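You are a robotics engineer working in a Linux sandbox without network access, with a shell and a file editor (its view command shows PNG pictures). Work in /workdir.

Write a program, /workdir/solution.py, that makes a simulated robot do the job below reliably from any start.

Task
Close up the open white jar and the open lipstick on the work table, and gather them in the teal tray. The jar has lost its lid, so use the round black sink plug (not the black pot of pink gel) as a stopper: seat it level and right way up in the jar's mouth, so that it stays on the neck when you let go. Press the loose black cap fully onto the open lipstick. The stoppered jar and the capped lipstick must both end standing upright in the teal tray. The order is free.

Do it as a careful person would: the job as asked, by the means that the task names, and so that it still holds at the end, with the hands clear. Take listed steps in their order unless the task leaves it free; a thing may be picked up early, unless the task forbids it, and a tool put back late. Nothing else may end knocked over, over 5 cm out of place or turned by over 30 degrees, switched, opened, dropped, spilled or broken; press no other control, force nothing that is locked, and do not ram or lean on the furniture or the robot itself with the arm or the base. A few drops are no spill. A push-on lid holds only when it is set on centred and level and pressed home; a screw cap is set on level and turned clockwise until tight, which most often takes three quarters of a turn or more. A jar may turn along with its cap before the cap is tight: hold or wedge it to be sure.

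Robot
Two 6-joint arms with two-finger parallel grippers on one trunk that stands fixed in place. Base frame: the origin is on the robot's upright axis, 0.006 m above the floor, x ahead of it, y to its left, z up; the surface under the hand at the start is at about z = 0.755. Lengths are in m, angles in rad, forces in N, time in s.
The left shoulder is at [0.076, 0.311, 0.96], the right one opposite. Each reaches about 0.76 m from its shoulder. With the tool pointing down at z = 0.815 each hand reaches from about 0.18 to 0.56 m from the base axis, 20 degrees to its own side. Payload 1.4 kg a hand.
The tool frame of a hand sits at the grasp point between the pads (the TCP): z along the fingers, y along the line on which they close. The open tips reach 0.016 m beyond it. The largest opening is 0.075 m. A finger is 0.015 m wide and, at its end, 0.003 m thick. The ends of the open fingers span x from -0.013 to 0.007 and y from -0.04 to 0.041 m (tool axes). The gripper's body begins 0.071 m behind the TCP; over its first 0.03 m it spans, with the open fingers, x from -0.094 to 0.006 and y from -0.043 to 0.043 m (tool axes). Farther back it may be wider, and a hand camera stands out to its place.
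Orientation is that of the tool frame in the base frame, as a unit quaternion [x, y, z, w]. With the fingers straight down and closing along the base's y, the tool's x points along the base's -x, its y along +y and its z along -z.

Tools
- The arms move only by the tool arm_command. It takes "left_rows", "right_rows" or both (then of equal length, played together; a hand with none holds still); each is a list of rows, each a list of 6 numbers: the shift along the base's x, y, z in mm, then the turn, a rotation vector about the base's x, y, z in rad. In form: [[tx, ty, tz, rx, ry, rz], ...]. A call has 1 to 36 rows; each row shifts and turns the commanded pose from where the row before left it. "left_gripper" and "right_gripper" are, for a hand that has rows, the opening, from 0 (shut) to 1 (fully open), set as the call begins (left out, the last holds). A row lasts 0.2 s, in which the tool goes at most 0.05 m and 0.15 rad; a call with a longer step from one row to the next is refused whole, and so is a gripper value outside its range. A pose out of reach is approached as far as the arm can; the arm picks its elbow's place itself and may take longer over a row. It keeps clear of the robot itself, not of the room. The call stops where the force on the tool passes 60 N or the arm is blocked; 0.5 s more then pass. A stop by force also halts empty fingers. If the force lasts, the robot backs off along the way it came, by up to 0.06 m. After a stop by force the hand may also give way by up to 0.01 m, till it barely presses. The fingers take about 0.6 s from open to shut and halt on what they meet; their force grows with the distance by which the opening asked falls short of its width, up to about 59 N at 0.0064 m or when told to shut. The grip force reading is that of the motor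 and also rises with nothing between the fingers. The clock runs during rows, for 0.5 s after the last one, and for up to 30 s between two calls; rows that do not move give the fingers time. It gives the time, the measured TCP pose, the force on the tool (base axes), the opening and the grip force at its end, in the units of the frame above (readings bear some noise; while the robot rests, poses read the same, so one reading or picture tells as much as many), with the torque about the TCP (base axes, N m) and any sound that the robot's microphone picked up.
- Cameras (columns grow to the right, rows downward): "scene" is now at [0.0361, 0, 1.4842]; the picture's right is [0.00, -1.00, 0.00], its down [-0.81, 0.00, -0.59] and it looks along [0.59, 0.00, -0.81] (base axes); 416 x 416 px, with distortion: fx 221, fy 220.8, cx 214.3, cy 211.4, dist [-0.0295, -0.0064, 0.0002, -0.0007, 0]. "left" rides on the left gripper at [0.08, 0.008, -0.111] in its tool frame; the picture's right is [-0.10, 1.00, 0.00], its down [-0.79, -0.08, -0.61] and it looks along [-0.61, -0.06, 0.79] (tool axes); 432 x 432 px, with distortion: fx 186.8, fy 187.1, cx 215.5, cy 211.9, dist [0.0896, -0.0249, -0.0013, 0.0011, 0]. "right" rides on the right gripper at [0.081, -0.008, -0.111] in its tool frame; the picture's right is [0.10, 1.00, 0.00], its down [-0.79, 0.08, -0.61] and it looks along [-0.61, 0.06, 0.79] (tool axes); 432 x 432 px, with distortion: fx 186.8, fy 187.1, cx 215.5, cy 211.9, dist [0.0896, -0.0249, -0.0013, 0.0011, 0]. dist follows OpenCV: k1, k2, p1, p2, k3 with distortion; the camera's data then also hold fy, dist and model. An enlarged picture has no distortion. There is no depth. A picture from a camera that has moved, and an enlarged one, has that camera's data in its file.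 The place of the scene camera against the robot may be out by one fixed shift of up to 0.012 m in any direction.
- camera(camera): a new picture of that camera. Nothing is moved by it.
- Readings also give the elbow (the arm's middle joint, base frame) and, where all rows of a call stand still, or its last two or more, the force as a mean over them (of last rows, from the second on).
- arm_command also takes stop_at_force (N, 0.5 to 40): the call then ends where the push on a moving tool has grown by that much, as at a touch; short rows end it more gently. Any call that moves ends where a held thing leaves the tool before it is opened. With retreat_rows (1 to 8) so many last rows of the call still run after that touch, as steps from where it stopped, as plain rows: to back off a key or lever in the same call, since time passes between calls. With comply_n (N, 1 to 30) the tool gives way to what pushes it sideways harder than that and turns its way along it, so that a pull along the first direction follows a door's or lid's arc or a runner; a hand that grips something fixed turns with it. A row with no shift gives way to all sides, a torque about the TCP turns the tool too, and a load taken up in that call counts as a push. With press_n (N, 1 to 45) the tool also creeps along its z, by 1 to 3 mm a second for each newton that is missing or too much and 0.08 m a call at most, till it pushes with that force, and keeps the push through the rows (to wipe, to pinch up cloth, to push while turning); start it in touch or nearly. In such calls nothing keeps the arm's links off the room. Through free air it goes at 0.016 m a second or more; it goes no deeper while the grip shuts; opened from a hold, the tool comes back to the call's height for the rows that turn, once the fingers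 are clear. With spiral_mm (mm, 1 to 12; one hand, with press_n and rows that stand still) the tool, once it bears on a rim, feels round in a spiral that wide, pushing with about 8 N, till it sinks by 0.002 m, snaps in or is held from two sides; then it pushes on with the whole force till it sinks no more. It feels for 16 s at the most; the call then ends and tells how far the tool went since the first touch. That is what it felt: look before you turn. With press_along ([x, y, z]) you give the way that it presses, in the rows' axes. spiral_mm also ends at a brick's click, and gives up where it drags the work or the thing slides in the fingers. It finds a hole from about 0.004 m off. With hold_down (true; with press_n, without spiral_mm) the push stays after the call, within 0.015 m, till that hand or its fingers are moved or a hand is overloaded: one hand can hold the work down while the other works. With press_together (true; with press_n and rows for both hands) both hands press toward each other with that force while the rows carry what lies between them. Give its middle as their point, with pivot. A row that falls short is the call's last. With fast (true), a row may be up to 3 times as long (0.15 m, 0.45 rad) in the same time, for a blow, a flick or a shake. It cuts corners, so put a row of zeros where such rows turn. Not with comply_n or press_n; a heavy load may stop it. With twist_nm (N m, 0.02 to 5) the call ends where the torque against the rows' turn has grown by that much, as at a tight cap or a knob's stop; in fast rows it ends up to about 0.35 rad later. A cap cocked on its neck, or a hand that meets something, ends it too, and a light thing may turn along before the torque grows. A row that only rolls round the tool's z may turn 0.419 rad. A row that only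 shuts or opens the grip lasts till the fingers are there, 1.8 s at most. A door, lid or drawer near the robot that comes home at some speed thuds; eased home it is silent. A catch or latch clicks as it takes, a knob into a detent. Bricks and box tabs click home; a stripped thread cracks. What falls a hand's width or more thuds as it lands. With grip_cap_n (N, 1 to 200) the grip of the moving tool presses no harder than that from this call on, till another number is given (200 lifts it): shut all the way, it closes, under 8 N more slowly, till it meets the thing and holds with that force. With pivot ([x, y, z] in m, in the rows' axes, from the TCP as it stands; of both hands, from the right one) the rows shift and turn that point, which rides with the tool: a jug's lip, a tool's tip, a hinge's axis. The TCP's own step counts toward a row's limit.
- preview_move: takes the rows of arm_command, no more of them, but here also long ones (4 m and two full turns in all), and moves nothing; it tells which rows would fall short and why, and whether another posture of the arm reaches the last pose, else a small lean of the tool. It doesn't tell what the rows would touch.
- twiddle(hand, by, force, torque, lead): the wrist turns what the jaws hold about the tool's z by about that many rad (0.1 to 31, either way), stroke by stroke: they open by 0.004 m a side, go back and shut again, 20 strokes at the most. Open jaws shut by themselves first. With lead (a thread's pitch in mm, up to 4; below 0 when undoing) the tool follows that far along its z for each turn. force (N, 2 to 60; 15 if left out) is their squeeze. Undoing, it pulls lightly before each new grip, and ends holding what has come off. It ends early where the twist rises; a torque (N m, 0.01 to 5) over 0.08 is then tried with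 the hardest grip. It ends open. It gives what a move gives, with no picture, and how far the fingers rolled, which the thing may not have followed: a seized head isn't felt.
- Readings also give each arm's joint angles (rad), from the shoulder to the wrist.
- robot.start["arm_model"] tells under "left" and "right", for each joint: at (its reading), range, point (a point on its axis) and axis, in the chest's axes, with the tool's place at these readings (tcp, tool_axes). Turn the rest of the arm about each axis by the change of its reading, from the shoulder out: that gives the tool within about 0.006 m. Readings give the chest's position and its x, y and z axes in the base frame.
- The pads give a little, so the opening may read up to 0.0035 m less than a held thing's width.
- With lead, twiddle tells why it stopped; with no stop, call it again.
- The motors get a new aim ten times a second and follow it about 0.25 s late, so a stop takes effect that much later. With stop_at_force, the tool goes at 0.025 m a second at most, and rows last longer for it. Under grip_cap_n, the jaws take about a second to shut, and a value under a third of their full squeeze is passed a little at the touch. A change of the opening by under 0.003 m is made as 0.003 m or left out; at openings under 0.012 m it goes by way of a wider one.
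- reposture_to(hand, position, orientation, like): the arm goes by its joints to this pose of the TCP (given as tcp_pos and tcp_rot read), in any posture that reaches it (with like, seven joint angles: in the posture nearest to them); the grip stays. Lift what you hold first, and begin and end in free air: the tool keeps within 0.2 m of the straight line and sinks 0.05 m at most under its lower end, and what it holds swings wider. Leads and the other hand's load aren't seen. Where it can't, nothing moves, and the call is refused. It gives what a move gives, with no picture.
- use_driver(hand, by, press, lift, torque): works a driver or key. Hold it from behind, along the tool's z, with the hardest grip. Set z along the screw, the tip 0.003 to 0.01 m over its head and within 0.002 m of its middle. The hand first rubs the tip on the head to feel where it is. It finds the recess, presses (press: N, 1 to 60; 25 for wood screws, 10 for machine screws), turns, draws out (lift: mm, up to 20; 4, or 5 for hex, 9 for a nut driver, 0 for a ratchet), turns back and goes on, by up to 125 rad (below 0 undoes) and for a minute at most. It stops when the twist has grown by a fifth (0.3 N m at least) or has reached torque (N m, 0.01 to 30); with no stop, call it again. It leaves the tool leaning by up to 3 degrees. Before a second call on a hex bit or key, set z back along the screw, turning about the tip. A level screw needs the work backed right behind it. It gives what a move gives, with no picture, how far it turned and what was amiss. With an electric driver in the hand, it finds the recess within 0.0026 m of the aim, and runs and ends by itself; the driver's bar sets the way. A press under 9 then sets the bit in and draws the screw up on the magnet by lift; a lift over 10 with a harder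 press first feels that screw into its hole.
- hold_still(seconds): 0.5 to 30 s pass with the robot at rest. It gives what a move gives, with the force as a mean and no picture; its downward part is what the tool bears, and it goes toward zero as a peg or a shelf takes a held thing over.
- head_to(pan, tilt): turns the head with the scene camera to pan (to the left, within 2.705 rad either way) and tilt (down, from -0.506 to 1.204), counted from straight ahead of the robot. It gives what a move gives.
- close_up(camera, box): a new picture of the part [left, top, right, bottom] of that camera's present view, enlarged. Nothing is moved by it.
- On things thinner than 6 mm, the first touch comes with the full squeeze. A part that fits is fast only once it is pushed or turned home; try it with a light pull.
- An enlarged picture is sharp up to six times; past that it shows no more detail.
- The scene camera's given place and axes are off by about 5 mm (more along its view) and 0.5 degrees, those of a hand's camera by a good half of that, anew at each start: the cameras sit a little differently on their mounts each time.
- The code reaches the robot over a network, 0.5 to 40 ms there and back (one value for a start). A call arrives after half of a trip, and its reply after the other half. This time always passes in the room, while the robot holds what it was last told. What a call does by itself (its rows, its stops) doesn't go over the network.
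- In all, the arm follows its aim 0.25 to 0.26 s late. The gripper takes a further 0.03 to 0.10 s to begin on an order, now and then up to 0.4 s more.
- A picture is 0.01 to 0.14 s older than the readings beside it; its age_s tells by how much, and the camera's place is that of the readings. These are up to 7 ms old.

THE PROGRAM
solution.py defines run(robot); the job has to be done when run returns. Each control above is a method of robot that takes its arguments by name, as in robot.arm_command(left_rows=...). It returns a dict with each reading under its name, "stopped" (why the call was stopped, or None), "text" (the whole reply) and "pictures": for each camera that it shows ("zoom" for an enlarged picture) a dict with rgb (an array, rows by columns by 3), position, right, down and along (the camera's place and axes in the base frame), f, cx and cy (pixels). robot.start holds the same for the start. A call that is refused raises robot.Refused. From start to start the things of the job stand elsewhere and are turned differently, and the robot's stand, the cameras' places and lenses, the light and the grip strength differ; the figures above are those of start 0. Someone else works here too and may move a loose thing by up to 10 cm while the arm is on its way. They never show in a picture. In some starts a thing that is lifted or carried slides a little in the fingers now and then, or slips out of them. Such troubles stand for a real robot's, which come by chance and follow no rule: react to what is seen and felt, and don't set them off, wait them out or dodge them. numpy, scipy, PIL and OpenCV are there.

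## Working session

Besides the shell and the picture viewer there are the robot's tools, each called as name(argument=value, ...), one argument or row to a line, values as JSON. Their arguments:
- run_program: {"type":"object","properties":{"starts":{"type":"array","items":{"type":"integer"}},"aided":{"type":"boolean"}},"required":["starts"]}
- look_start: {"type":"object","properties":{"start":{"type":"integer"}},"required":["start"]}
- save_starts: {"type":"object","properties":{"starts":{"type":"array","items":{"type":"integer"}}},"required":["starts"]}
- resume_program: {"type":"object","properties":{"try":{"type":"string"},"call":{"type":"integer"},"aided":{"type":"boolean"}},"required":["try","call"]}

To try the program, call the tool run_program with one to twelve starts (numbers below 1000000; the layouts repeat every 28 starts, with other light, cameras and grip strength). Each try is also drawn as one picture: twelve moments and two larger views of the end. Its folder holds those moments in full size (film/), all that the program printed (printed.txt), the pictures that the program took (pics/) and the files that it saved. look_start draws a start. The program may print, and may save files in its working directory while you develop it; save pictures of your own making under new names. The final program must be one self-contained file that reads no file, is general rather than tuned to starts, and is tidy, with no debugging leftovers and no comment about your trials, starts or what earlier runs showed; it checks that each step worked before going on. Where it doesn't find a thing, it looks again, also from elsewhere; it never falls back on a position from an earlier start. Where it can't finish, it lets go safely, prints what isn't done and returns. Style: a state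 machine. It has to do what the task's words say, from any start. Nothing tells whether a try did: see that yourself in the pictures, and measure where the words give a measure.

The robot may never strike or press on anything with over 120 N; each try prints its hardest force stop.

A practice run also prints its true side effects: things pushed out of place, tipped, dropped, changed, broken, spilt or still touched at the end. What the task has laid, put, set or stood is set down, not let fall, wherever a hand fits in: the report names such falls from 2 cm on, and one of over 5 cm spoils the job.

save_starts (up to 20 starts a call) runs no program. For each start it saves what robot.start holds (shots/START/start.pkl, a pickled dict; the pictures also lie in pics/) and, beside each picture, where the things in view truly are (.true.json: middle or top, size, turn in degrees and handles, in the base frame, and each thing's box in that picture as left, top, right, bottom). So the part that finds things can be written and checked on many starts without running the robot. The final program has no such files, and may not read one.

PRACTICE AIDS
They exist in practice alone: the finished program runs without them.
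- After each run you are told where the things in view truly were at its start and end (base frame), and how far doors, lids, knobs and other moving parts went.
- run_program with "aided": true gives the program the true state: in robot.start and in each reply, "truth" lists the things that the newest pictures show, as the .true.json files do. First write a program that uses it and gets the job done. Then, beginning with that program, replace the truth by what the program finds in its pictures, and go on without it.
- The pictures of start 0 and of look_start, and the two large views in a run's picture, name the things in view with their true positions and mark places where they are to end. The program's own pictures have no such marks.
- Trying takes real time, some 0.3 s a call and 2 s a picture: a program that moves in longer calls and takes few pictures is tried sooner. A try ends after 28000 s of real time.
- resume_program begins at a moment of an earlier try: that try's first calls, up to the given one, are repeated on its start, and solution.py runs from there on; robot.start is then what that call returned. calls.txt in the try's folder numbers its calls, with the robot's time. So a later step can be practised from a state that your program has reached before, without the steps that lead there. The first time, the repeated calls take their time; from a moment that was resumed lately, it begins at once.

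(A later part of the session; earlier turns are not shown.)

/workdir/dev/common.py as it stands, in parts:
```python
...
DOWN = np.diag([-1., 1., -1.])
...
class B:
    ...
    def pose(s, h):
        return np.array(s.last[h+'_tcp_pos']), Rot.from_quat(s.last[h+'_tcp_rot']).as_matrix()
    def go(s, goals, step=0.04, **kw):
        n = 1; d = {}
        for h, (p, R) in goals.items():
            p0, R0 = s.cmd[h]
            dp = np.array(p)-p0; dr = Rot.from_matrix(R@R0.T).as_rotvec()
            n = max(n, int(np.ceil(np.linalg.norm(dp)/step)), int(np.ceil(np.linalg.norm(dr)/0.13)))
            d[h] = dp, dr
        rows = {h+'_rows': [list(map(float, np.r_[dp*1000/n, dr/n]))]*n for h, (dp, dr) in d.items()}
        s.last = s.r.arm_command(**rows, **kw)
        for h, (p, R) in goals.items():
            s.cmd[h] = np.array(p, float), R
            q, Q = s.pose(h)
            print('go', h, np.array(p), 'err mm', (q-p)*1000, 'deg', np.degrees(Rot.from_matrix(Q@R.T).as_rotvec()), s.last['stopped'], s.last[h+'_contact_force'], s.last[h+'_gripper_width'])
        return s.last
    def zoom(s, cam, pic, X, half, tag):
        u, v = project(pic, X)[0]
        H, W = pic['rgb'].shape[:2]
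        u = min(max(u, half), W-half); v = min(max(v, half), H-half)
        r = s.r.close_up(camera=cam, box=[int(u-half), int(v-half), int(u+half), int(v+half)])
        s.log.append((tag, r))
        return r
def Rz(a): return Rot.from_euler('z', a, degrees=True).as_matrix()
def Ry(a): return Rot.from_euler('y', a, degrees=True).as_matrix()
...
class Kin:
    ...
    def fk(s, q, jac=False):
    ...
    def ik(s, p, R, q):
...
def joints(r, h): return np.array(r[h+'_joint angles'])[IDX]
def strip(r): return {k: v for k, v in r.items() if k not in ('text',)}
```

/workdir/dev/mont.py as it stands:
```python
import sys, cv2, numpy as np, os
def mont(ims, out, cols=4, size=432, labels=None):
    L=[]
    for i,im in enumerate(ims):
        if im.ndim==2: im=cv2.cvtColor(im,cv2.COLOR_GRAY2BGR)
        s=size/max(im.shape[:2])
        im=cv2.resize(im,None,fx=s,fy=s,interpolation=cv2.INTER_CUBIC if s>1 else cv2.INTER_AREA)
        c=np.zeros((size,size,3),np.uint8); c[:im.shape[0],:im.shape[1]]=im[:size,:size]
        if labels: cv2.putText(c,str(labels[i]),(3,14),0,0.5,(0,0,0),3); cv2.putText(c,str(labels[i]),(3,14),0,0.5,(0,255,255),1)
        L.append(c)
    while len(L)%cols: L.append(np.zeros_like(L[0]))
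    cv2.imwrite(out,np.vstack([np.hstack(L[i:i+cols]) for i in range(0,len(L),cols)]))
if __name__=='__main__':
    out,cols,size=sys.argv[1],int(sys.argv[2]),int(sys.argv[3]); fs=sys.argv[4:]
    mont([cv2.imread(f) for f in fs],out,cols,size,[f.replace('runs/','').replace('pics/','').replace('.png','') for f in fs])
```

```bash
cd /workdir && cat > dev/plot.py <<'EOF'
import cv2, numpy as np
COL=[(200,0,0),(0,0,220),(0,150,0),(200,0,200),(0,150,200),(0,0,0),(120,120,120)]
def plot(series,title='',W=480,H=360,line=True):
    im=np.full((H,W,3),255,np.uint8)
    X=np.concatenate([np.asarray(s[0],float) for s in series]);Y=np.concatenate([np.asarray(s[1],float) for s in series])
    x0,x1,y0,y1=X.min(),X.max()+1e-12,Y.min(),Y.max()+1e-12
    f=lambda x,y:(int(50+(x-x0)/(x1-x0)*(W-65)),int(H-25-(y-y0)/(y1-y0)*(H-50)))
    def ticks(a,b):
        s=10**np.floor(np.log10((b-a)/2)); s*=1 if (b-a)/s<8 else 2 if (b-a)/s<16 else 5
        return np.arange(np.ceil(a/s),np.floor(b/s)+1)*s
    for t in ticks(x0,x1): cv2.line(im,f(t,y0),f(t,y1),(225,225,225)); cv2.putText(im,'%.4g'%t,(f(t,y0)[0]-12,H-8),0,0.35,(0,0,0))
    for t in ticks(y0,y1): cv2.line(im,f(x0,t),f(x1,t),(225,225,225)); cv2.putText(im,'%.4g'%t,(2,f(x0,t)[1]+3),0,0.35,(0,0,0))
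    for s,c in zip(series,COL*5):
        P=[f(x,y) for x,y in zip(s[0],s[1])]
        for p in P: cv2.circle(im,p,2,c,-1)
        if line: cv2.polylines(im,[np.array(P)],False,c,1,cv2.LINE_AA)
    cv2.putText(im,title,(55,15),0,0.45,(0,0,0))
    return im
def grid(ims,out,cols=3):
    ims=list(ims)
    while len(ims)%cols: ims.append(np.zeros_like(ims[0]))
    cv2.imwrite(out,np.vstack([np.hstack(ims[i:i+cols]) for i in range(0,len(ims),cols)]))
EOF
cat > /tmp/a.py <<'EOF'
import sys; sys.path.insert(0,'dev')
from common import *; from plot import *
st,log=pickle.load(open('runs/004_start1/log.pkl','rb'))
K=Kin(st,'left'); q0=log[0][1]
for j,q,r in log[:4]: print(joints(r,'left')-q, (K.fk(joints(r,'left'))[0]-r['left_tcp_pos'])*1000, r['left_contact_force'])
ims=[];ims2=[]
for j in range(6):
    L=[l for l in log if l[0]==j]
    c=np.array([l[1]-q0 for l in L])*1000; m=np.array([joints(l[2],'left')-q0 for l in L])*1000
    tau=np.array([K.fk(joints(l[2],'left'),True)[2].T@np.r_[l[2]['left_contact_force'],l[2]['left_moment']] for l in L])
    ims.append(plot([(c[:,j],m[:,j])],f'j{j} meas vs cmd mrad',H=280))
    ims2.append(plot([(m[:,j]-c[:,j],tau[:,j])],f'j{j} tau vs err',H=280))
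    print(j,np.polyfit((m[:,j]-c[:,j])/1000,tau[:,j],1),'others range',np.ptp(m,axis=0))
grid(ims+ims2,'v/a.png')
EOF
python3 /tmp/a.py
```

```text
[ 0.0021 -0.0049 -0.0109  0.0071 -0.0009  0.0049] [-0.1976  0.1721 -0.0886] [1.7, -1.4, 2.7]
[ 0.0021 -0.0049 -0.0109  0.0071 -0.0009  0.0049] [-0.2976  0.1721 -0.1886] [0.8, -0.5, 1.3]
[ 0.0021 -0.0049 -0.0109  0.0071 -0.0009  0.0049] [-0.2976  0.1721 -0.1886] [0.8, -0.6, 2.1]
[ 0.0021 -0.0049 -0.0109  0.0071 -0.0009  0.0049] [-0.2976  0.1721 -0.1886] [-0.1, -0.8, 0.9]
0 [50.1253 -0.0032] others range [72.  1. 14. 11.  7.  5.]
1 [9.8939 0.1165] others range [ 5. 58.  7. 12.  5.  3.]
2 [133.5114   0.0483] others range [ 4.  7. 70. 12.  3.  2.]
3 [47.6209  0.1151] others range [  2.   2.   5. 151.   5.   2.]
4 [6.4014 0.0385] others range [  4.   0.   5.  11. 145.   7.]
5 [ 4.6799 -0.012 ] others range [  6.   0.   3.  10.   7. 146.]
```

View /workdir/v/a.png

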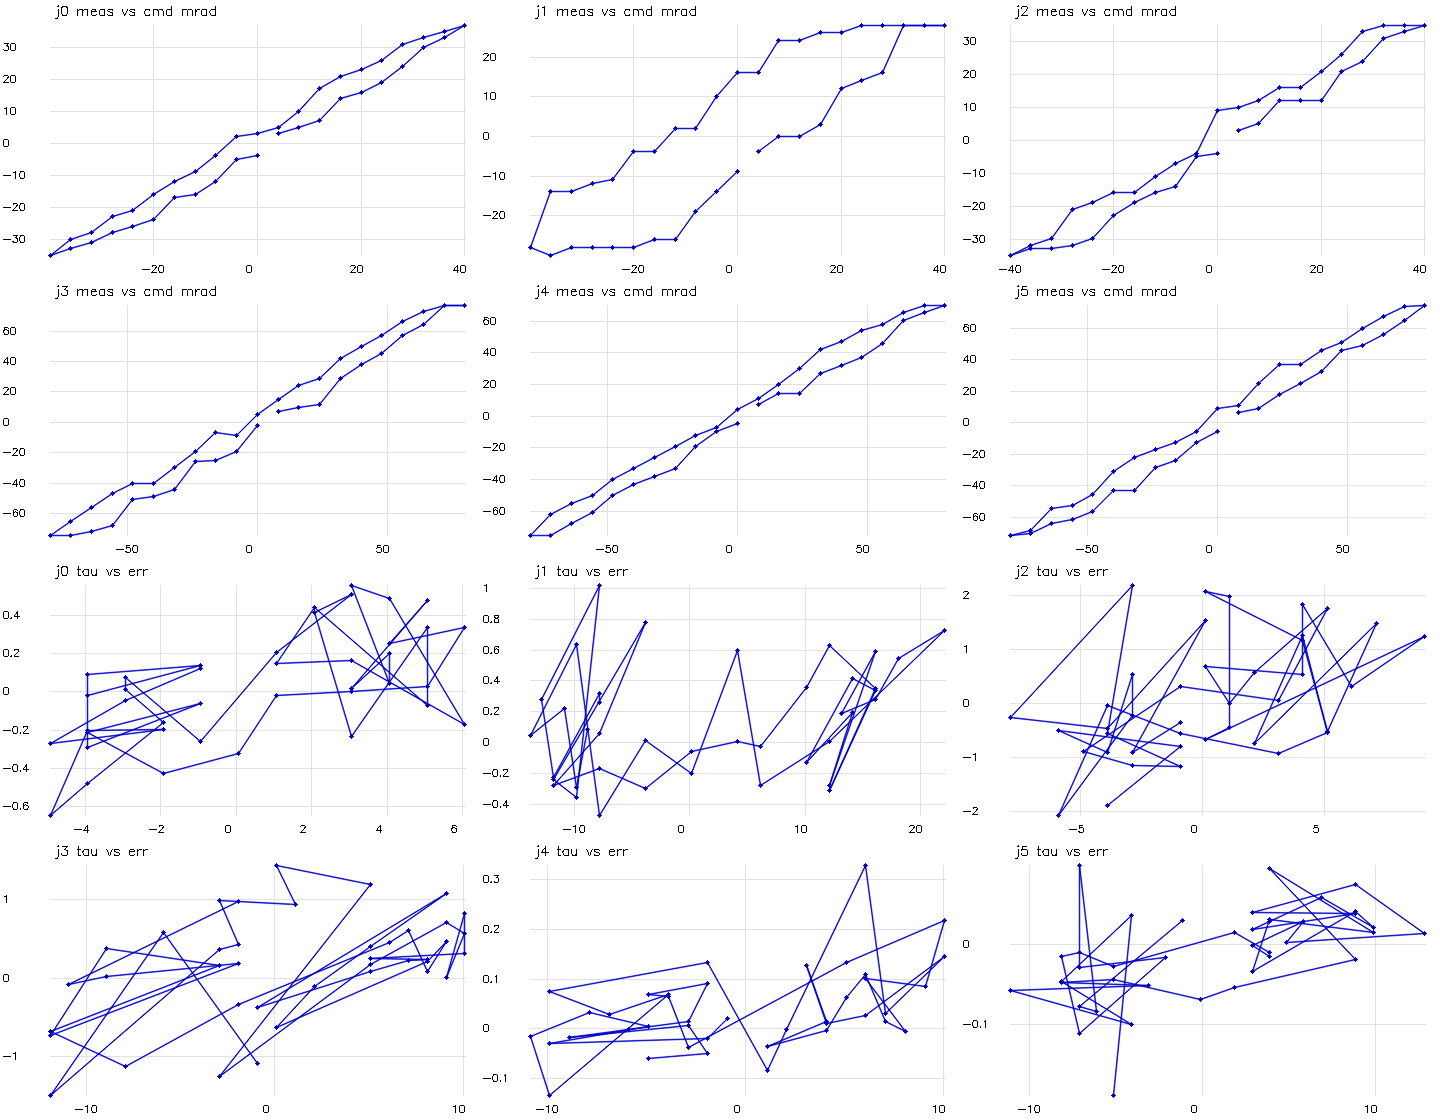

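```bash
cd /workdir && cat > /tmp/a.py <<'EOF'
import sys; sys.path.insert(0,'dev')
from common import *; from plot import *
st,log=pickle.load(open('runs/004_start1/log.pkl','rb'))
K=Kin(st,'left'); q0=log[0][1]
E=np.array([(np.array(r['left_tcp_pos'])-K.fk(q)[0])*1000 for j,q,r in log])
Q=np.array([(joints(r,'left')-q)*1000 for j,q,r in log])
Rr=np.array([r['right_tcp_pos'] for j,q,r in log])*1000; Rr-=Rr[0]
n=np.arange(len(E))
grid([plot([(n,E[:,k]) for k in range(3)],'pos err x blue y red z green',W=1400,H=300),plot([(n,Q[:,k]) for k in range(4)],'joint err 0..3',W=1400,H=300),plot([(n,Rr[:,k]) for k in range(3)],'right (idle)',W=1400,H=200)],'v/a.png',1)
print(np.diff([r['time_s'] for j,q,r in log])[:20])
EOF
python3 /tmp/a.py
```

```text
[2.5 2.5 2.6 0.7 0.7 0.8 0.7 0.7 0.8 0.7 0.7 0.7 0.8 0.7 0.7 0.8 0.7 0.7 0.8 0.7]
```

View /workdir/v/a.png

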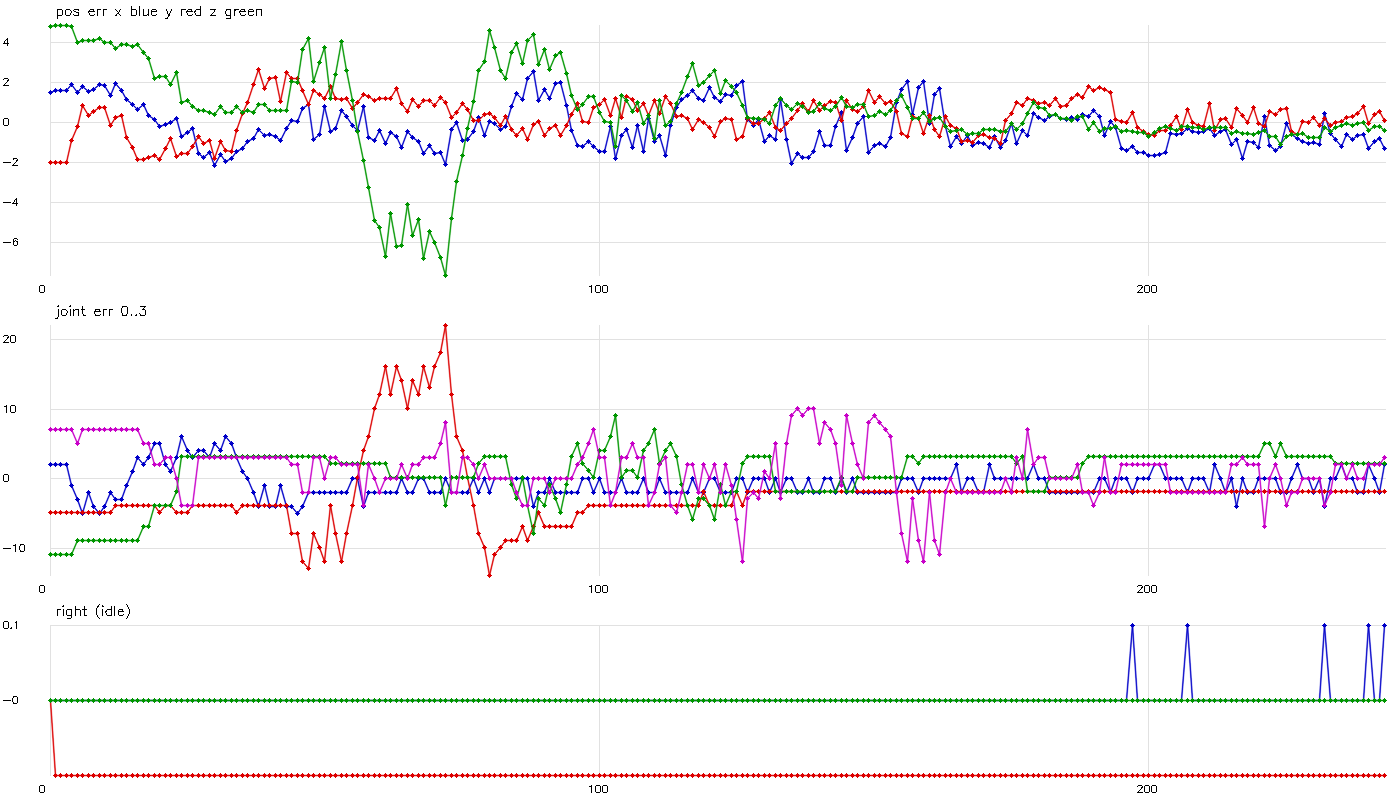

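```bash
cd /workdir && cat > dev/e3.py <<'EOF'
def run(robot):
    b = B(robot)
    T = {t['name']: t for t in robot.start['truth']}
    C = {n: np.array(T[n]['centre']) for n in ('lipstick', 'lipstick cap', 'plug', 'nail remover jar')}
    robot.head_to(pan=0.0, tilt=1.05)
    R = Ry(-45)@DOWN
    b.go({'left': ([0.375, 0.2, 0.92], R), 'right': ([0.35, -0.22, 0.92], R)})
    b.go({'left': ([0.375, 0.2, 0.785], R), 'right': ([0.35, -0.22, 0.785], R)})
    pl = robot.camera(camera='left')['pictures']['left']; pr = robot.camera(camera='right')['pictures']['right']
    b.zoom('left', pl, C['lipstick'], 40, 'lip'); b.zoom('left', pl, C['lipstick cap'], 36, 'cap')
    b.zoom('right', pr, C['plug'], 36, 'plug'); b.zoom('right', pr, C['nail remover jar'], 36, 'jar')
    b.go({'left': ([0.375, 0.2, 0.88], R), 'right': ([0.35, -0.22, 0.88], R)})
    RL = Rz(-5)@Ry(-20)@DOWN; RR = Ry(-20)@DOWN
    c = C['lipstick cap']; p = C['plug']
    b.go({'left': (c+[0, 0, 0.08], RL), 'right': (p+[0, 0, 0.08], RR)})
    b.go({'left': (c+[0, 0, 0.014], RL), 'right': (p+[0, 0, 0.016], RR)}, step=0.01)
    pl = robot.camera(camera='left')['pictures']['left']; pr = robot.camera(camera='right')['pictures']['right']
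    b.zoom('left', pl, c, 70, 'cap'); b.zoom('right', pr, p, 70, 'plug')
    r = b.go({'left': b.cmd['left'], 'right': b.cmd['right']}, left_gripper=0, right_gripper=0)
    print(r['text'])
    b.zoom('left', pl, c, 70, 'cap'); b.zoom('right', pr, p, 70, 'plug')
    b.go({'left': (c+[0, 0, 0.16], RL), 'right': (p+[0, 0, 0.16], RR)}, step=0.02)
    b.go({'left': ([0.35, 0.04, 0.98], Rz(-70)@Ry(-70)@DOWN), 'right': ([0.35, -0.04, 0.98], Rz(70)@Ry(-20)@DOWN)})
    pl = robot.camera(camera='left')['pictures']['left']; pr = robot.camera(camera='right')['pictures']['right']
    b.zoom('left', pl, b.pose('right')[0]-[0, 0, 0.015], 36, 'plug held'); b.zoom('right', pr, b.pose('left')[0]+[0, -0.015, -0.015], 36, 'cap held')
    b.go({'right': ([0.35, -0.04, 0.93], Rz(70)@Ry(-20)@DOWN)})
    pl = robot.camera(camera='left')['pictures']['left']; pr = robot.camera(camera='right')['pictures']['right']
    b.zoom('left', pl, b.pose('right')[0]-[0, 0, 0.015], 36, 'plug held'); b.zoom('right', pr, b.pose('left')[0]+[0, -0.015, -0.015], 36, 'cap held')
    print([t for t in b.last['truth'] if t['name'] in C])
    pickle.dump([(t, strip(r)) for t, r in b.log], open('log.pkl', 'wb'))
EOF
cat dev/common.py dev/e3.py > solution.py
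```

```text
(no output)
```

run_program(
  starts=[0],
  aided=true,
)

```text
start 0: the program ran to its end; ended at 17 s after 30 calls; force stops 0; side effects: tray lipstick/cap tipped; tray lipstick/cap is still touched; basin drain plug is still touched; picture: runs/005_start0/film.png
truly, at the start (base frame, m): lipstick middle [0.432, 0.224, 0.787], turned 86.0 degrees; nail remover jar middle [0.5, -0.078, 0.794], turned 0.0 degrees; teal sorting tray top [0.369, 0.026, 0.758], turned 73.0 degrees; plug middle [0.409, -0.215, 0.768], turned -96.0 degrees; sorting tray middle [0.369, 0.026, 0.764], turned 73.0 degrees; settled polish bottle middle [0.565, -0.15, 0.791], turned -95.0 degrees; settled polish bottle middle [0.561, -0.2, 0.791], turned -95.0 degrees; settled polish bottle middle [0.569, -0.101, 0.791], turned -95.0 degrees; filled resin mould middle [0.586, -0.012, 0.761], turned 93.0 degrees; lipstick cap middle [0.44, 0.17, 0.776], turned 85.0 degrees; badge blank middle [0.561, -0.336, 0.758], turned -95.0 degrees; remover tin lid middle [0.662, -0.188, 0.779], turned to -0.0 degrees (shut 0.0, open 105.0); polish remover tin middle [0.663, -0.188, 0.764], turned -95.0 degrees; used tip bar middle [0.576, 0.11, 0.763], turned 91.0 degrees; electric nail file switch middle [0.671, -0.038, 0.783], slid to 0.0 (shut 0.0, open 0.012); badge blank middle [0.555, -0.41, 0.758], turned -95.0 degrees
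truly, at the end (base frame, m): lipstick middle [0.432, 0.224, 0.787], turned 86.0 degrees; nail remover jar middle [0.5, -0.078, 0.794], turned 0.0 degrees; teal sorting tray top [0.369, 0.026, 0.758], turned 73.0 degrees; plug middle [0.353, -0.048, 0.911], turned -27.0 degrees; lipstick cap middle [0.35, 0.026, 0.972], turned 19.0 degrees; sorting tray middle [0.369, 0.026, 0.764], turned 73.0 degrees; settled polish bottle middle [0.569, -0.101, 0.791], turned -95.0 degrees; settled polish bottle middle [0.565, -0.15, 0.791], turned -95.0 degrees; filled resin mould middle [0.586, -0.012, 0.761], turned 93.0 degrees; settled polish bottle middle [0.561, -0.2, 0.791], turned -95.0 degrees; used tip bar middle [0.576, 0.11, 0.763], turned 91.0 degrees; badge blank middle [0.567, -0.261, 0.758], turned -95.0 degrees; used tip bar middle [0.621, 0.106, 0.763], turned 94.0 degrees; electric nail file switch middle [0.671, -0.038, 0.783], slid to 0.0 (shut 0.0, open 0.012); electric nail file middle [0.674, 0.022, 0.766], turned 87.0 degrees; remover tin lid middle [0.662, -0.188, 0.779], turned to -0.0 degrees (shut 0.0, open 105.0)
truly, parts that move: remover tin lid turns from 0 (shut) to 105 (open) degrees: -0 at the start, -0 to -0 on the way, -0 at the end; electric nail file switch slides from 0 (shut) to 12 (open) mm: 0 at the start, 0 to 0 on the way, 0 at the end
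 4.5] deg [-0.017  -0.5269  0.3445] None [-0.4, -0.6, 2.6] 0.0751
go right [ 0.409 -0.215  0.784] err mm [2.  1.7 5.4] deg [ 0.1327 -0.6199 -0.0929] None [-2.1, -0.7, 2.0] 0.0751
go left [0.44 0.17 0.79] err mm [ 1.2 -1.7  4.6] deg [ 0.0377 -0.6421  0.007 ] None [-0.4, -1.3, 1.1] 0.0192
go right [ 0.409 -0.215  0.784] err mm [2.7 1.6 5. ] deg [ 0.     -0.7326  0.    ] None [0.8, 0.9, 2.6] 0.02
time_s: 10.6
left_tcp_pos: [0.4412, 0.1683, 0.7946]
left_tcp_rot: [0.043, 0.983, -0.007, 0.179]
left_contact_force: [-0.4, -1.3, 1.1]
left_mean force: [-0.36, -0.15, 1.8]
left_moment: [0.01, 0.04, 0.01]
left_gripper_width: 0.0192
left_grip_force: 59.5
left_joint angles: [0.344, 0.552, 0.0, 1.894, 0.349, 1.662, 0.243]
left_elbow: [0.209, 0.246, 1.1853]
right_tcp_pos: [0.4117, -0.2134, 0.789]
right_tcp_rot: [0.0, 0.984, 0.0, 0.18]
right_contact_force: [0.8, 0.9, 2.6]
right_mean force: [0.4, 0.45, 2.55]
right_moment: [0.0, 0.08, -0.02]
right_gripper_width: 0.02
right_grip_force: 58.5
right_joint angles: [0.253, 0.44, 0.0, 2.107, 0.243, 1.66, 0.239]
right_elbow: [0.188, -0.267, 1.1991]
left joints allow a turn about the tool's z of: [2.269, -1.745]
right joints allow a turn about the tool's z of: [1.745, -2.443]
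chest position: [0.0001, 0.0, 0.9599]
chest axes: [[1.0, 0.0, 0.0], [0.0, 1.0, 0.0], [0.0, 0.0, 1.0]]
head pan, tilt: [0.0, 1.049]
go left [0.44  0.17  0.936] err mm [-2.2  1.5 -6.5] deg [ 0.5744  0.8428 -0.0276] None [-2.4, 1.1, -3.5] 0.0192
go right [ 0.409 -0.215  0.928] err mm [-2.8 -0.5 -6.8] deg [-0.3387  1.     -0.0597] None [-1.0, 0.1, -2.8] 0.02
go left [0.35 0.04 0.98] err mm [ 1.7  2.  -1.3] deg [0.0097 0.6851 0.7016] None [4.9, -0.7, 0.6] 0.0192
go right [ 0.35 -0.04  0.98] err mm [-1.7 -3.4 -1.7] deg [ 0.0628  0.1576 -0.6534] None [-5.5, -6.9, -3.8] 0.02
go right [ 0.35 -0.04  0.93] err mm [ 0.1 -1.4  4. ] deg [ 0.2685 -0.1361 -0.6231] None [0.4, 0.6, 1.9] 0.02
[{'name': 'lipstick', 'centre': [0.432, 0.224, 0.787], 'size': [0.019, 0.019, 0.066], 'yaw': 86.0, 'tilt': 0, 'foot_top_z': [0.754, 0.82]}, {'name': 'nail remover jar', 'centre': [0.5, -0.078, 0.794], 'size': [0.056, 0.056, 0.08], 'yaw': 0.0, 'tilt': 0, 'foot_top_z': [0.754, 0.834]}, {'name': 'plug', 'centre': [0.353, -0.048, 0.911], 'size': [0.048, 0.048, 0.027], 'yaw': -27.0, 'tilt': 1, 'foot_top_z': [0.897, 0.925], 'handles': [[0.353, -0.048, 0.92]]}, {'name': 'lipstick cap', 'centre': [0.35, 0.026, 0.972], 'size': [0.02, 0.02, 0.044], 'yaw': 19.0, 'tilt': 48, 'foot_top_z': [0.95, 0.995]}]
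```

```bash
cd /workdir && python3 dev/mont.py v/a.png 4 432 runs/005_start0/pics/*_zoom.png
```

```text
(no output)
```

View /workdir/v/a.png

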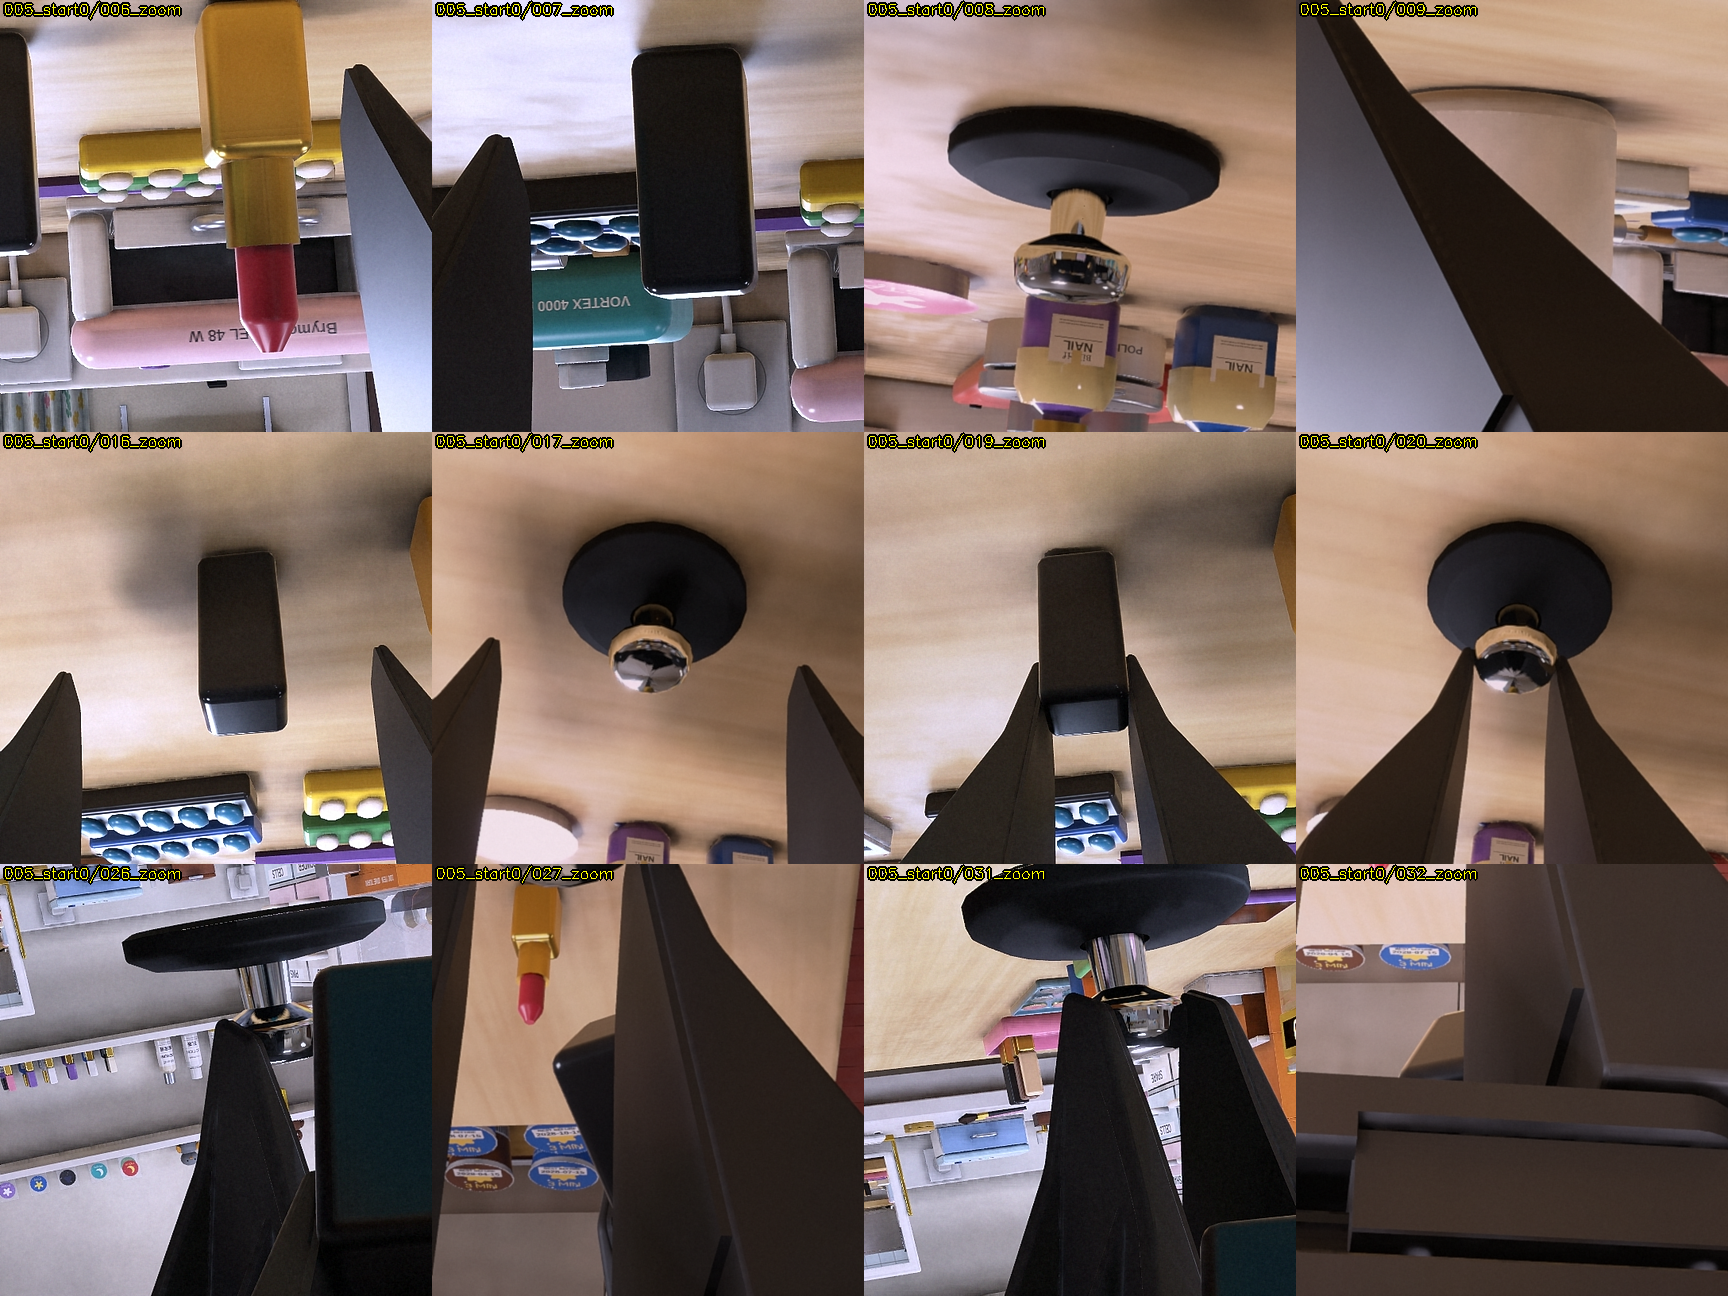

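```bash
cd /workdir && cat > dev/e4.py <<'EOF'
def run(robot):
    b = B(robot); K = Kin(robot.start, 'left')
    T = {t['name']: t for t in robot.start['truth']}
    C = {n: np.array(T[n]['centre']) for n in ('lipstick', 'lipstick cap', 'plug', 'nail remover jar')}
    robot.head_to(pan=0.0, tilt=1.05)
    R = Rz(20)@Ry(-45)@DOWN
    RL = Rz(-5)@Ry(-25)@DOWN
    c = C['lipstick cap']
    b.go({'left': (c+[0, 0, 0.1], RL), 'right': ([0.42, -0.107, 0.92], R)})
    b.go({'left': (c+[0, 0, 0.008], RL), 'right': ([0.42, -0.107, 0.80], R)}, step=0.01)
    pr = robot.camera(camera='right')['pictures']['right']
    b.zoom('right', pr, C['nail remover jar'], 45, 'jar')
    r = b.go({'left': b.cmd['left']}, left_gripper=0)
    log = []
    p0 = b.cmd['left'][0].copy()
    for dz in list(range(0, 31, 3))+list(range(27, -7, -3)):
        r = b.go({'left': (p0-[0, 0, dz/1000], RL)})
        r = robot.hold_still(seconds=1)
        q = joints(r, 'left'); qc, _ = K.ik(*b.cmd['left'], q)
        tau = K.fk(q, True)[2].T@np.r_[r['left_mean force'], r['left_moment']]
        t = [t for t in r['truth'] if t['name'] == 'lipstick cap']
        print('S', dz, (np.array(r['left_tcp_pos'])-p0)*1000, r['left_mean force'], np.round((q-qc)*1000), np.round(tau, 2), t and (t[0]['centre'], t[0]['tilt']))
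    def show(tag, r):
        print('S', tag, r['time_s'], r['stopped'], (np.array(r['left_tcp_pos'])-p0)*1000, np.degrees(Rot.from_matrix(Rot.from_quat(r['left_tcp_rot']).as_matrix()@RL.T).as_rotvec()).round(1), r['left_contact_force'], r.get('left_mean force'), [(k, v) for k, v in r.items() if k not in b.last and 'mean' not in k])
    show('up', robot.arm_command(left_rows=[[0, 0, 10, 0, 0, 0]]*2))
    show('touch', robot.arm_command(left_rows=[[0, 0, -2, 0, 0, 0]]*30, stop_at_force=10))
    show('zero', robot.arm_command(left_rows=[[0, 0, 0, 0, 0, 0]]*3))
    show('up30', robot.arm_command(left_rows=[[0, 0, 10, 0, 0, 0]]*3))
    show('down', robot.arm_command(left_rows=[[0, 0, -5, 0, 0, 0]]*4))
    show('press', robot.arm_command(left_rows=[[0, 0, 0, 0, 0, 0]]*10, press_n=15, press_along=[0, 0, -1]))
    show('zero', robot.arm_command(left_rows=[[0, 0, 0, 0, 0, 0]]*3))
    show('up30', robot.arm_command(left_rows=[[0, 0, 10, 0, 0, 0]]*3))
    show('up', robot.arm_command(left_rows=[[0, 0, 30, 0, 0, 0]]*5))
    b.go({'right': ([0.35, -0.15, 0.98], R)})
    p = np.array([0.35, 0.06, 1.0]); R = Rz(-60)@Ry(-112)@DOWN
    r = robot.reposture_to(hand='left', position=p.tolist(), orientation=Rot.from_matrix(R).as_quat().tolist())
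    b.go({'right': ([0.35, -0.04, 0.99], Rz(100)@Ry(-50)@DOWN)})
    pl = robot.camera(camera='left')['pictures']['left']; pr = robot.camera(camera='right')['pictures']['right']
    b.zoom('right', pr, b.pose('left')[0]+[0.015, -0.026, 0], 36, 'cap held')
    pickle.dump([(t, strip(r)) for t, r in b.log], open('log.pkl', 'wb'))
EOF
cat dev/common.py dev/e4.py | sed "s/^            print('go'/            0 and print('go'/" > solution.py
```

```text
(no output)
```

run_program(
  starts=[0],
  aided=true,
)

```text
start 0: the program crashed; ended at 77 s after 63 calls; force stops 0; side effects: tray lipstick/cap is still touched; picture: runs/006_start0/film.png
truly, at the start (base frame, m): lipstick middle [0.432, 0.224, 0.787], turned 86.0 degrees; nail remover jar middle [0.5, -0.078, 0.794], turned 0.0 degrees; teal sorting tray top [0.369, 0.026, 0.758], turned 73.0 degrees; plug middle [0.409, -0.215, 0.768], turned -96.0 degrees; sorting tray middle [0.369, 0.026, 0.764], turned 73.0 degrees; settled polish bottle middle [0.565, -0.15, 0.791], turned -95.0 degrees; settled polish bottle middle [0.561, -0.2, 0.791], turned -95.0 degrees; settled polish bottle middle [0.569, -0.101, 0.791], turned -95.0 degrees; filled resin mould middle [0.586, -0.012, 0.761], turned 93.0 degrees; lipstick cap middle [0.44, 0.17, 0.776], turned 85.0 degrees; badge blank middle [0.561, -0.336, 0.758], turned -95.0 degrees; remover tin lid middle [0.662, -0.188, 0.779], turned to -0.0 degrees (shut 0.0, open 105.0); polish remover tin middle [0.663, -0.188, 0.764], turned -95.0 degrees; used tip bar middle [0.576, 0.11, 0.763], turned 91.0 degrees; electric nail file switch middle [0.671, -0.038, 0.783], slid to 0.0 (shut 0.0, open 0.012); badge blank middle [0.555,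 -0.41, 0.758], turned -95.0 degrees
truly, at the end (base frame, m): lipstick middle [0.432, 0.224, 0.787], turned 86.0 degrees; nail remover jar middle [0.5, -0.078, 0.794], turned 0.0 degrees; teal sorting tray top [0.369, 0.026, 0.758], turned 73.0 degrees; plug middle [0.409, -0.215, 0.768], turned -96.0 degrees; lipstick cap middle [0.445, 0.166, 0.918], turned 83.0 degrees; used tip bar middle [0.576, 0.11, 0.763], turned 91.0 degrees; bare tip bar middle [0.585, 0.224, 0.763], turned 85.0 degrees; sorting tray middle [0.369, 0.026, 0.764], turned 73.0 degrees; used tip bar middle [0.621, 0.106, 0.763], turned 94.0 degrees; bare tip bar middle [0.63, 0.221, 0.763], turned 88.0 degrees; painted tip bar middle [0.594, 0.339, 0.763], turned 79.0 degrees; filled resin mould middle [0.586, -0.012, 0.761], turned 93.0 degrees; settled polish bottle middle [0.565, -0.15, 0.791], turned -95.0 degrees; settled polish bottle middle [0.561, -0.2, 0.791], turned -95.0 degrees; gel brush middle [0.687, 0.211, 0.76], turned 89.0 degrees; settled polish bottle middle [0.569, -0.101, 0.791], turned -95.0 degrees
truly, parts that move: remover tin lid turns from 0 (shut) to 105 (open) degrees: -0 at the start, -0 to -0 on the way, -0 at the end; electric nail file switch slides from 0 (shut) to 12 (open) mm: 0 at the start, 0 to 0 on the way, 0 at the end
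2.38] [ -0. -16.  -7. -41.   3.  -4.] [-0.03 -0.83 -0.28 -0.    0.06 -0.01] ([0.453, 0.163, 0.777], 1)
S 6 [14.4 -4.1  1.6] [-0.74, -0.02, 1.52] [ -0.  -8.  -4. -52.   3.  -4.] [ 0.12 -0.53 -0.17 -0.   -0.03 -0.  ] ([0.453, 0.163, 0.777], 1)
S 3 [13.7 -4.1  1.7] [0.35, 0.01, 0.2] [ -0.  -0.  -4. -55.   3.  -4.] [-0.05 -0.27 -0.32 -0.23  0.05  0.  ] ([0.452, 0.163, 0.777], 1)
S 0 [10.7 -2.8  2. ] [0.33, -0.1, -0.16] [ -0.   4.  -3. -46.   3.  -4.] [ 0.02 -0.18 -0.28 -0.25  0.07 -0.03] ([0.448, 0.165, 0.777], 1)
S -3 [ 6.3 -1.2  2.3] [0.66, -0.2, -0.72] [ -0.   6.   0. -34.   3.  -4.] [-0.02  0.05 -0.2  -0.22  0.05  0.01] ([0.444, 0.166, 0.777], 2)
S -6 [ 3.  -0.1  2.8] [0.93, -0.42, -1.21] [ -0.  11.   2. -21.   3.  -4.] [ 0.05  0.21 -0.18 -0.25  0.03 -0.01] ([0.44, 0.168, 0.777], 3)
S up 60.8 None [-2.3  2.2 17.7] [ 0.5  0.6 -0.2] [-1.1, 0.5, -2.3] None []
S touch 65.6 stopped in row 21 (left hand): the force on the tool changed by as much as was asked; the commanded pose now lies on the row's line, as far along as the tool got [ 9.7 -2.4  2.3] [-0.5 -2.3 -0.1] [0.1, 0.3, 0.4] None [('stopped in row 21 (left hand)', "the force on the tool changed by as much as was asked; the commanded pose now lies on the row's line, as far along as the tool got")]
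S zero 66.7 None [ 9.7 -2.5  2.3] [-0.5 -2.3 -0.1] [-0.1, -0.4, 0.6] [0.03, -0.03, 0.33] []
S up30 67.8 None [ 5.9 -0.9 25.5] [-0.2 -1.5 -0.1] [-1.5, -0.8, -2.0] None []
S down 69.2 None [10.4 -2.6 16.8] [-0.6 -2.5 -0.1] [-0.2, -0.5, 2.2] None []
S press 71.7 None [20.9 -6.2  0.8] [-1.2 -5.  -0.3] [-5.3, 1.4, 15.1] [-3.29, 0.54, 10.48] []
S zero 72.8 None [21.5 -6.   0.8] [-1.2 -5.1 -0.3] [-4.7, 0.6, 14.2] [-5.44, 1.52, 14.95] []
S up30 74.0 None [15.  -3.5  2. ] [-0.7 -3.5 -0.2] [-0.2, -1.2, -2.9] None []
S up 75.5 None [  8.   -0.5 144.3] [ 0.1 -1.3 -0.3] [0.0, 0.3, -3.4] None []
Traceback (most recent call last):
  File "solution.py", line 110, in run
    r = robot.reposture_to(hand='left', position=p.tolist(), orientation=Rot.from_matrix(R).as_quat().tolist())
Refused: it found no way there; nothing moved
```

```bash
cd /workdir && head -19 runs/006_start0/printed.txt; tail -5 runs/006_start0/calls.txt
```

```text
S 0 [ 1.3 -0.7  2.9] [-1.76, 0.2, 1.2] [-0. -8.  3. -4. -2. -1.] [ 0.15 -0.12  0.43  0.37 -0.06 -0.  ] ([0.439, 0.166, 0.777], 1)
S 3 [ 1.2 -1.   2.9] [-1.78, 0.6, 3.16] [  2. -16.   0.   6.  -2.  -1.] [-0.04 -0.8   0.04  0.33  0.03  0.02] ([0.439, 0.166, 0.777], 1)
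S 6 [ 1.4 -0.9  2.8] [-3.2, 1.04, 4.89] [ -0. -24.  -2.  16.  -2.  -1.] [-0.01 -1.17  0.24  0.61  0.02 -0.01] ([0.439, 0.166, 0.777], 1)
S 9 [ 1.6 -1.3  2.8] [-3.17, 1.15, 5.97] [  2. -32.  -5.  25.  -2.  -1.] [-0.05 -1.53  0.02  0.6   0.02 -0.01] ([0.44, 0.166, 0.777], 1)
S 12 [ 2.  -1.2  2.7] [-5.36, 1.64, 8.83] [ -0. -38.  -9.  34.  -2.  -1.] [ 0.06 -2.23  0.21  0.96  0.03 -0.06] ([0.44, 0.166, 0.777], 1)
S 15 [ 3.4 -1.6  2.2] [-4.95, 1.68, 10.49] [  2. -44. -11.  37.   0.  -1.] [-0.04 -2.88 -0.3   0.81  0.08 -0.03] ([0.441, 0.166, 0.777], 1)
S 18 [ 4.2 -2.1  2.3] [-4.94, 1.44, 12.4] [  2. -52. -11.  42.   0.  -1.] [ 0.06 -3.61 -0.8   0.69  0.03 -0.02] ([0.442, 0.166, 0.777], 1)
S 21 [ 4.9 -2.4  2.1] [-5.81, 1.64, 14.0] [  2. -59. -13.  49.   0.  -1.] [ 0.03 -4.08 -0.85  0.78  0.08  0.03] ([0.443, 0.165, 0.777], 1)
S 24 [ 7.5 -3.   1.5] [-5.74, 1.97, 14.94] [  2. -64. -15.  45.   1.  -2.] [-0.05 -4.42 -1.04  0.75  0.12 -0.04] ([0.446, 0.165, 0.777], 1)
S 27 [10.5 -3.7  1.4] [-5.42, 1.64, 15.39] [  2. -69. -16.  36.   1.  -2.] [ 0.04 -4.76 -1.41  0.52  0.05 -0.01] ([0.449, 0.164, 0.777], 1)
S 30 [13.2 -4.   0.9] [-6.64, 1.92, 17.12] [ -0. -74. -18.  33.   3.  -4.] [ 0.11 -5.21 -1.34  0.69  0.08 -0.06] ([0.451, 0.163, 0.777], 1)
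S 27 [13.8 -4.5  1.2] [-5.88, 2.21, 14.84] [ -0. -65. -16.  22.   3.  -4.] [-0.11 -4.49 -1.07  0.64  0.16 -0.07] ([0.452, 0.163, 0.777], 1)
S 24 [14.3 -4.7  0.9] [-5.76, 1.78, 13.01] [  2. -55. -15.   8.   3.  -4.] [ 0.03 -3.8  -0.67  0.73  0.09 -0.04] ([0.452, 0.163, 0.777], 1)
S 21 [14.5 -4.8  1. ] [-4.52, 1.6, 10.61] [  2. -46. -13.  -2.   3.  -4.] [-0.01 -3.15 -0.63  0.53  0.1  -0.08] ([0.453, 0.163, 0.777], 1)
S 18 [14.7 -4.6  1.1] [-3.18, 1.06, 8.32] [ -0. -40. -11. -14.   3.  -4.] [ 0.01 -2.58 -0.69  0.29  0.09 -0.06] ([0.453, 0.163, 0.777], 1)
S 15 [14.7 -4.4  1.4] [-2.83, 0.78, 6.7] [ -0. -32.  -9. -25.   3.  -4.] [ 0.07 -2.05 -0.48  0.27  0.08 -0.06] ([0.453, 0.163, 0.777], 1)
S 12 [14.8 -4.2  1.5] [-2.25, 0.53, 4.35] [ -0. -24.  -7. -35.   3.  -4.] [ 0.06 -1.31 -0.21  0.22  0.04 -0.  ] ([0.453, 0.163, 0.777], 1)
S 9 [14.4 -4.3  1.6] [-0.94, 0.38, 2.38] [ -0. -16.  -7. -41.   3.  -4.] [-0.03 -0.83 -0.28 -0.    0.06 -0.01] ([0.453, 0.163, 0.777], 1)
S 6 [14.4 -4.1  1.6] [-0.74, -0.02, 1.52] [ -0.  -8.  -4. -52.   3.  -4.] [ 0.12 -0.53 -0.17 -0.   -0.03 -0.  ] ([0.453, 0.163, 0.777], 1)
58 71.7 s arm_command
59 72.8 s arm_command
60 74.0 s arm_command
61 75.5 s arm_command
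62 77.0 s arm_command
```

```bash
cd /workdir && cat > dev/e5.py <<'EOF'
def run(robot):
    b = B(robot)
    p = np.array([0.40, 0.06, 1.0]); R = Rz(-60)@Ry(-105)@DOWN
    b.go({'left': ([0.44, 0.15, 1.0], b.cmd['left'][1])})
    b.go({'left': (p, R)})
    b.go({'right': ([0.42, -0.03, 0.985], Rz(85)@Ry(-50)@DOWN)})
    pr = robot.camera(camera='right')['pictures']['right']
    b.zoom('right', pr, b.pose('left')[0]+[0.015, -0.026, 0], 36, 'cap held')
    print([t for t in b.last['truth'] if 'cap' in t['name']])
    pickle.dump([(t, strip(r)) for t, r in b.log], open('log.pkl', 'wb'))
EOF
cat dev/common.py dev/e5.py > solution.py
```

```text
(no output)
```

resume_program(
  try="006_start0",
  call=62,
  aided=true,
)

```text
start 0: the program ran to its end; ended at 84 s after 5 calls; force stops 0; side effects: tray lipstick/cap tipped; tray lipstick/cap is still touched; picture: runs/007_start0/film.png
truly, at the start (base frame, m): lipstick middle [0.432, 0.224, 0.787], turned 86.0 degrees; nail remover jar middle [0.5, -0.078, 0.794], turned 0.0 degrees; teal sorting tray top [0.369, 0.026, 0.758], turned 73.0 degrees; plug middle [0.409, -0.215, 0.768], turned -96.0 degrees; sorting tray middle [0.369, 0.026, 0.764], turned 73.0 degrees; settled polish bottle middle [0.565, -0.15, 0.791], turned -95.0 degrees; settled polish bottle middle [0.561, -0.2, 0.791], turned -95.0 degrees; settled polish bottle middle [0.569, -0.101, 0.791], turned -95.0 degrees; filled resin mould middle [0.586, -0.012, 0.761], turned 93.0 degrees; lipstick cap middle [0.44, 0.17, 0.776], turned 85.0 degrees; badge blank middle [0.561, -0.336, 0.758], turned -95.0 degrees; remover tin lid middle [0.662, -0.188, 0.779], turned to -0.0 degrees (shut 0.0, open 105.0); polish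 remover tin middle [0.663, -0.188, 0.764], turned -95.0 degrees; used tip bar middle [0.576, 0.11, 0.763], turned 91.0 degrees; electric nail file switch middle [0.671, -0.038, 0.783], slid to 0.0 (shut 0.0, open 0.012); badge blank middle [0.555, -0.41, 0.758], turned -95.0 degrees
truly, at the end (base frame, m): lipstick middle [0.432, 0.224, 0.787], turned 86.0 degrees; nail remover jar middle [0.5, -0.078, 0.794], turned 0.0 degrees; teal sorting tray top [0.369, 0.026, 0.758], turned 73.0 degrees; plug middle [0.409, -0.215, 0.768], turned -96.0 degrees; lipstick cap middle [0.396, 0.053, 1.017], turned 32.0 degrees; sorting tray middle [0.369, 0.026, 0.764], turned 73.0 degrees; settled polish bottle middle [0.569, -0.101, 0.791], turned -95.0 degrees; filled resin mould middle [0.586, -0.012, 0.761], turned 93.0 degrees; settled polish bottle middle [0.565, -0.15, 0.791], turned -95.0 degrees; settled polish bottle middle [0.561, -0.2, 0.791], turned -95.0 degrees; used tip bar middle [0.576, 0.11, 0.763], turned 91.0 degrees; electric nail file switch middle [0.671, -0.038, 0.783], slid to 0.0 (shut 0.0, open 0.012); used tip bar middle [0.621, 0.106, 0.763], turned 94.0 degrees; electric nail file middle [0.674, 0.022, 0.766], turned 87.0 degrees; remover tin lid middle [0.662, -0.188, 0.779], turned to -0.0 degrees (shut 0.0, open 105.0); badge blank middle [0.567, -0.261, 0.758], turned -95.0 degrees
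truly, parts that move: remover tin lid turns from 0 (shut) to 105 (open) degrees: -0 at the start, -0 to -0 on the way, -0 at the end; electric nail file switch slides from 0 (shut) to 12 (open) mm: 0 at the start, 0 to 0 on the way, 0 at the end
go left [0.44 0.15 1.  ] err mm [ 2.3 -0.3  0.7] deg [-0.4574 -0.2284 -0.1072] None [-1.6, 1.6, -3.4] 0.0192
go left [0.4  0.06 1.  ] err mm [ 5.4  4.1 12.3] deg [2.1685 3.638  2.5307] None [0.4, -0.4, 1.7] 0.0192
go right [ 0.42  -0.03   0.985] err mm [-0.4  2.   2.8] deg [ 0.4351 -0.2361 -0.2886] None [-7.1, -1.2, -2.5] 0.0751
[{'name': 'lipstick cap', 'centre': [0.396, 0.053, 1.017], 'size': [0.02, 0.02, 0.044], 'yaw': 32.0, 'tilt': 71, 'foot_top_z': [1.0, 1.034]}]
```

```bash
cd /workdir && python3 -c "
import sys,glob; sys.path.insert(0,'dev')
from mont import *
a=cv2.imread(glob.glob('runs/007_start0/pics/*zoom.png')[0]); b=cv2.imread(glob.glob('runs/006_start0/pics/*zoom.png')[0])
mont([a,(255*(a/255.)**0.4).astype(np.uint8),b],'v/a.png',3,432)"
```

```text
(no output)
```

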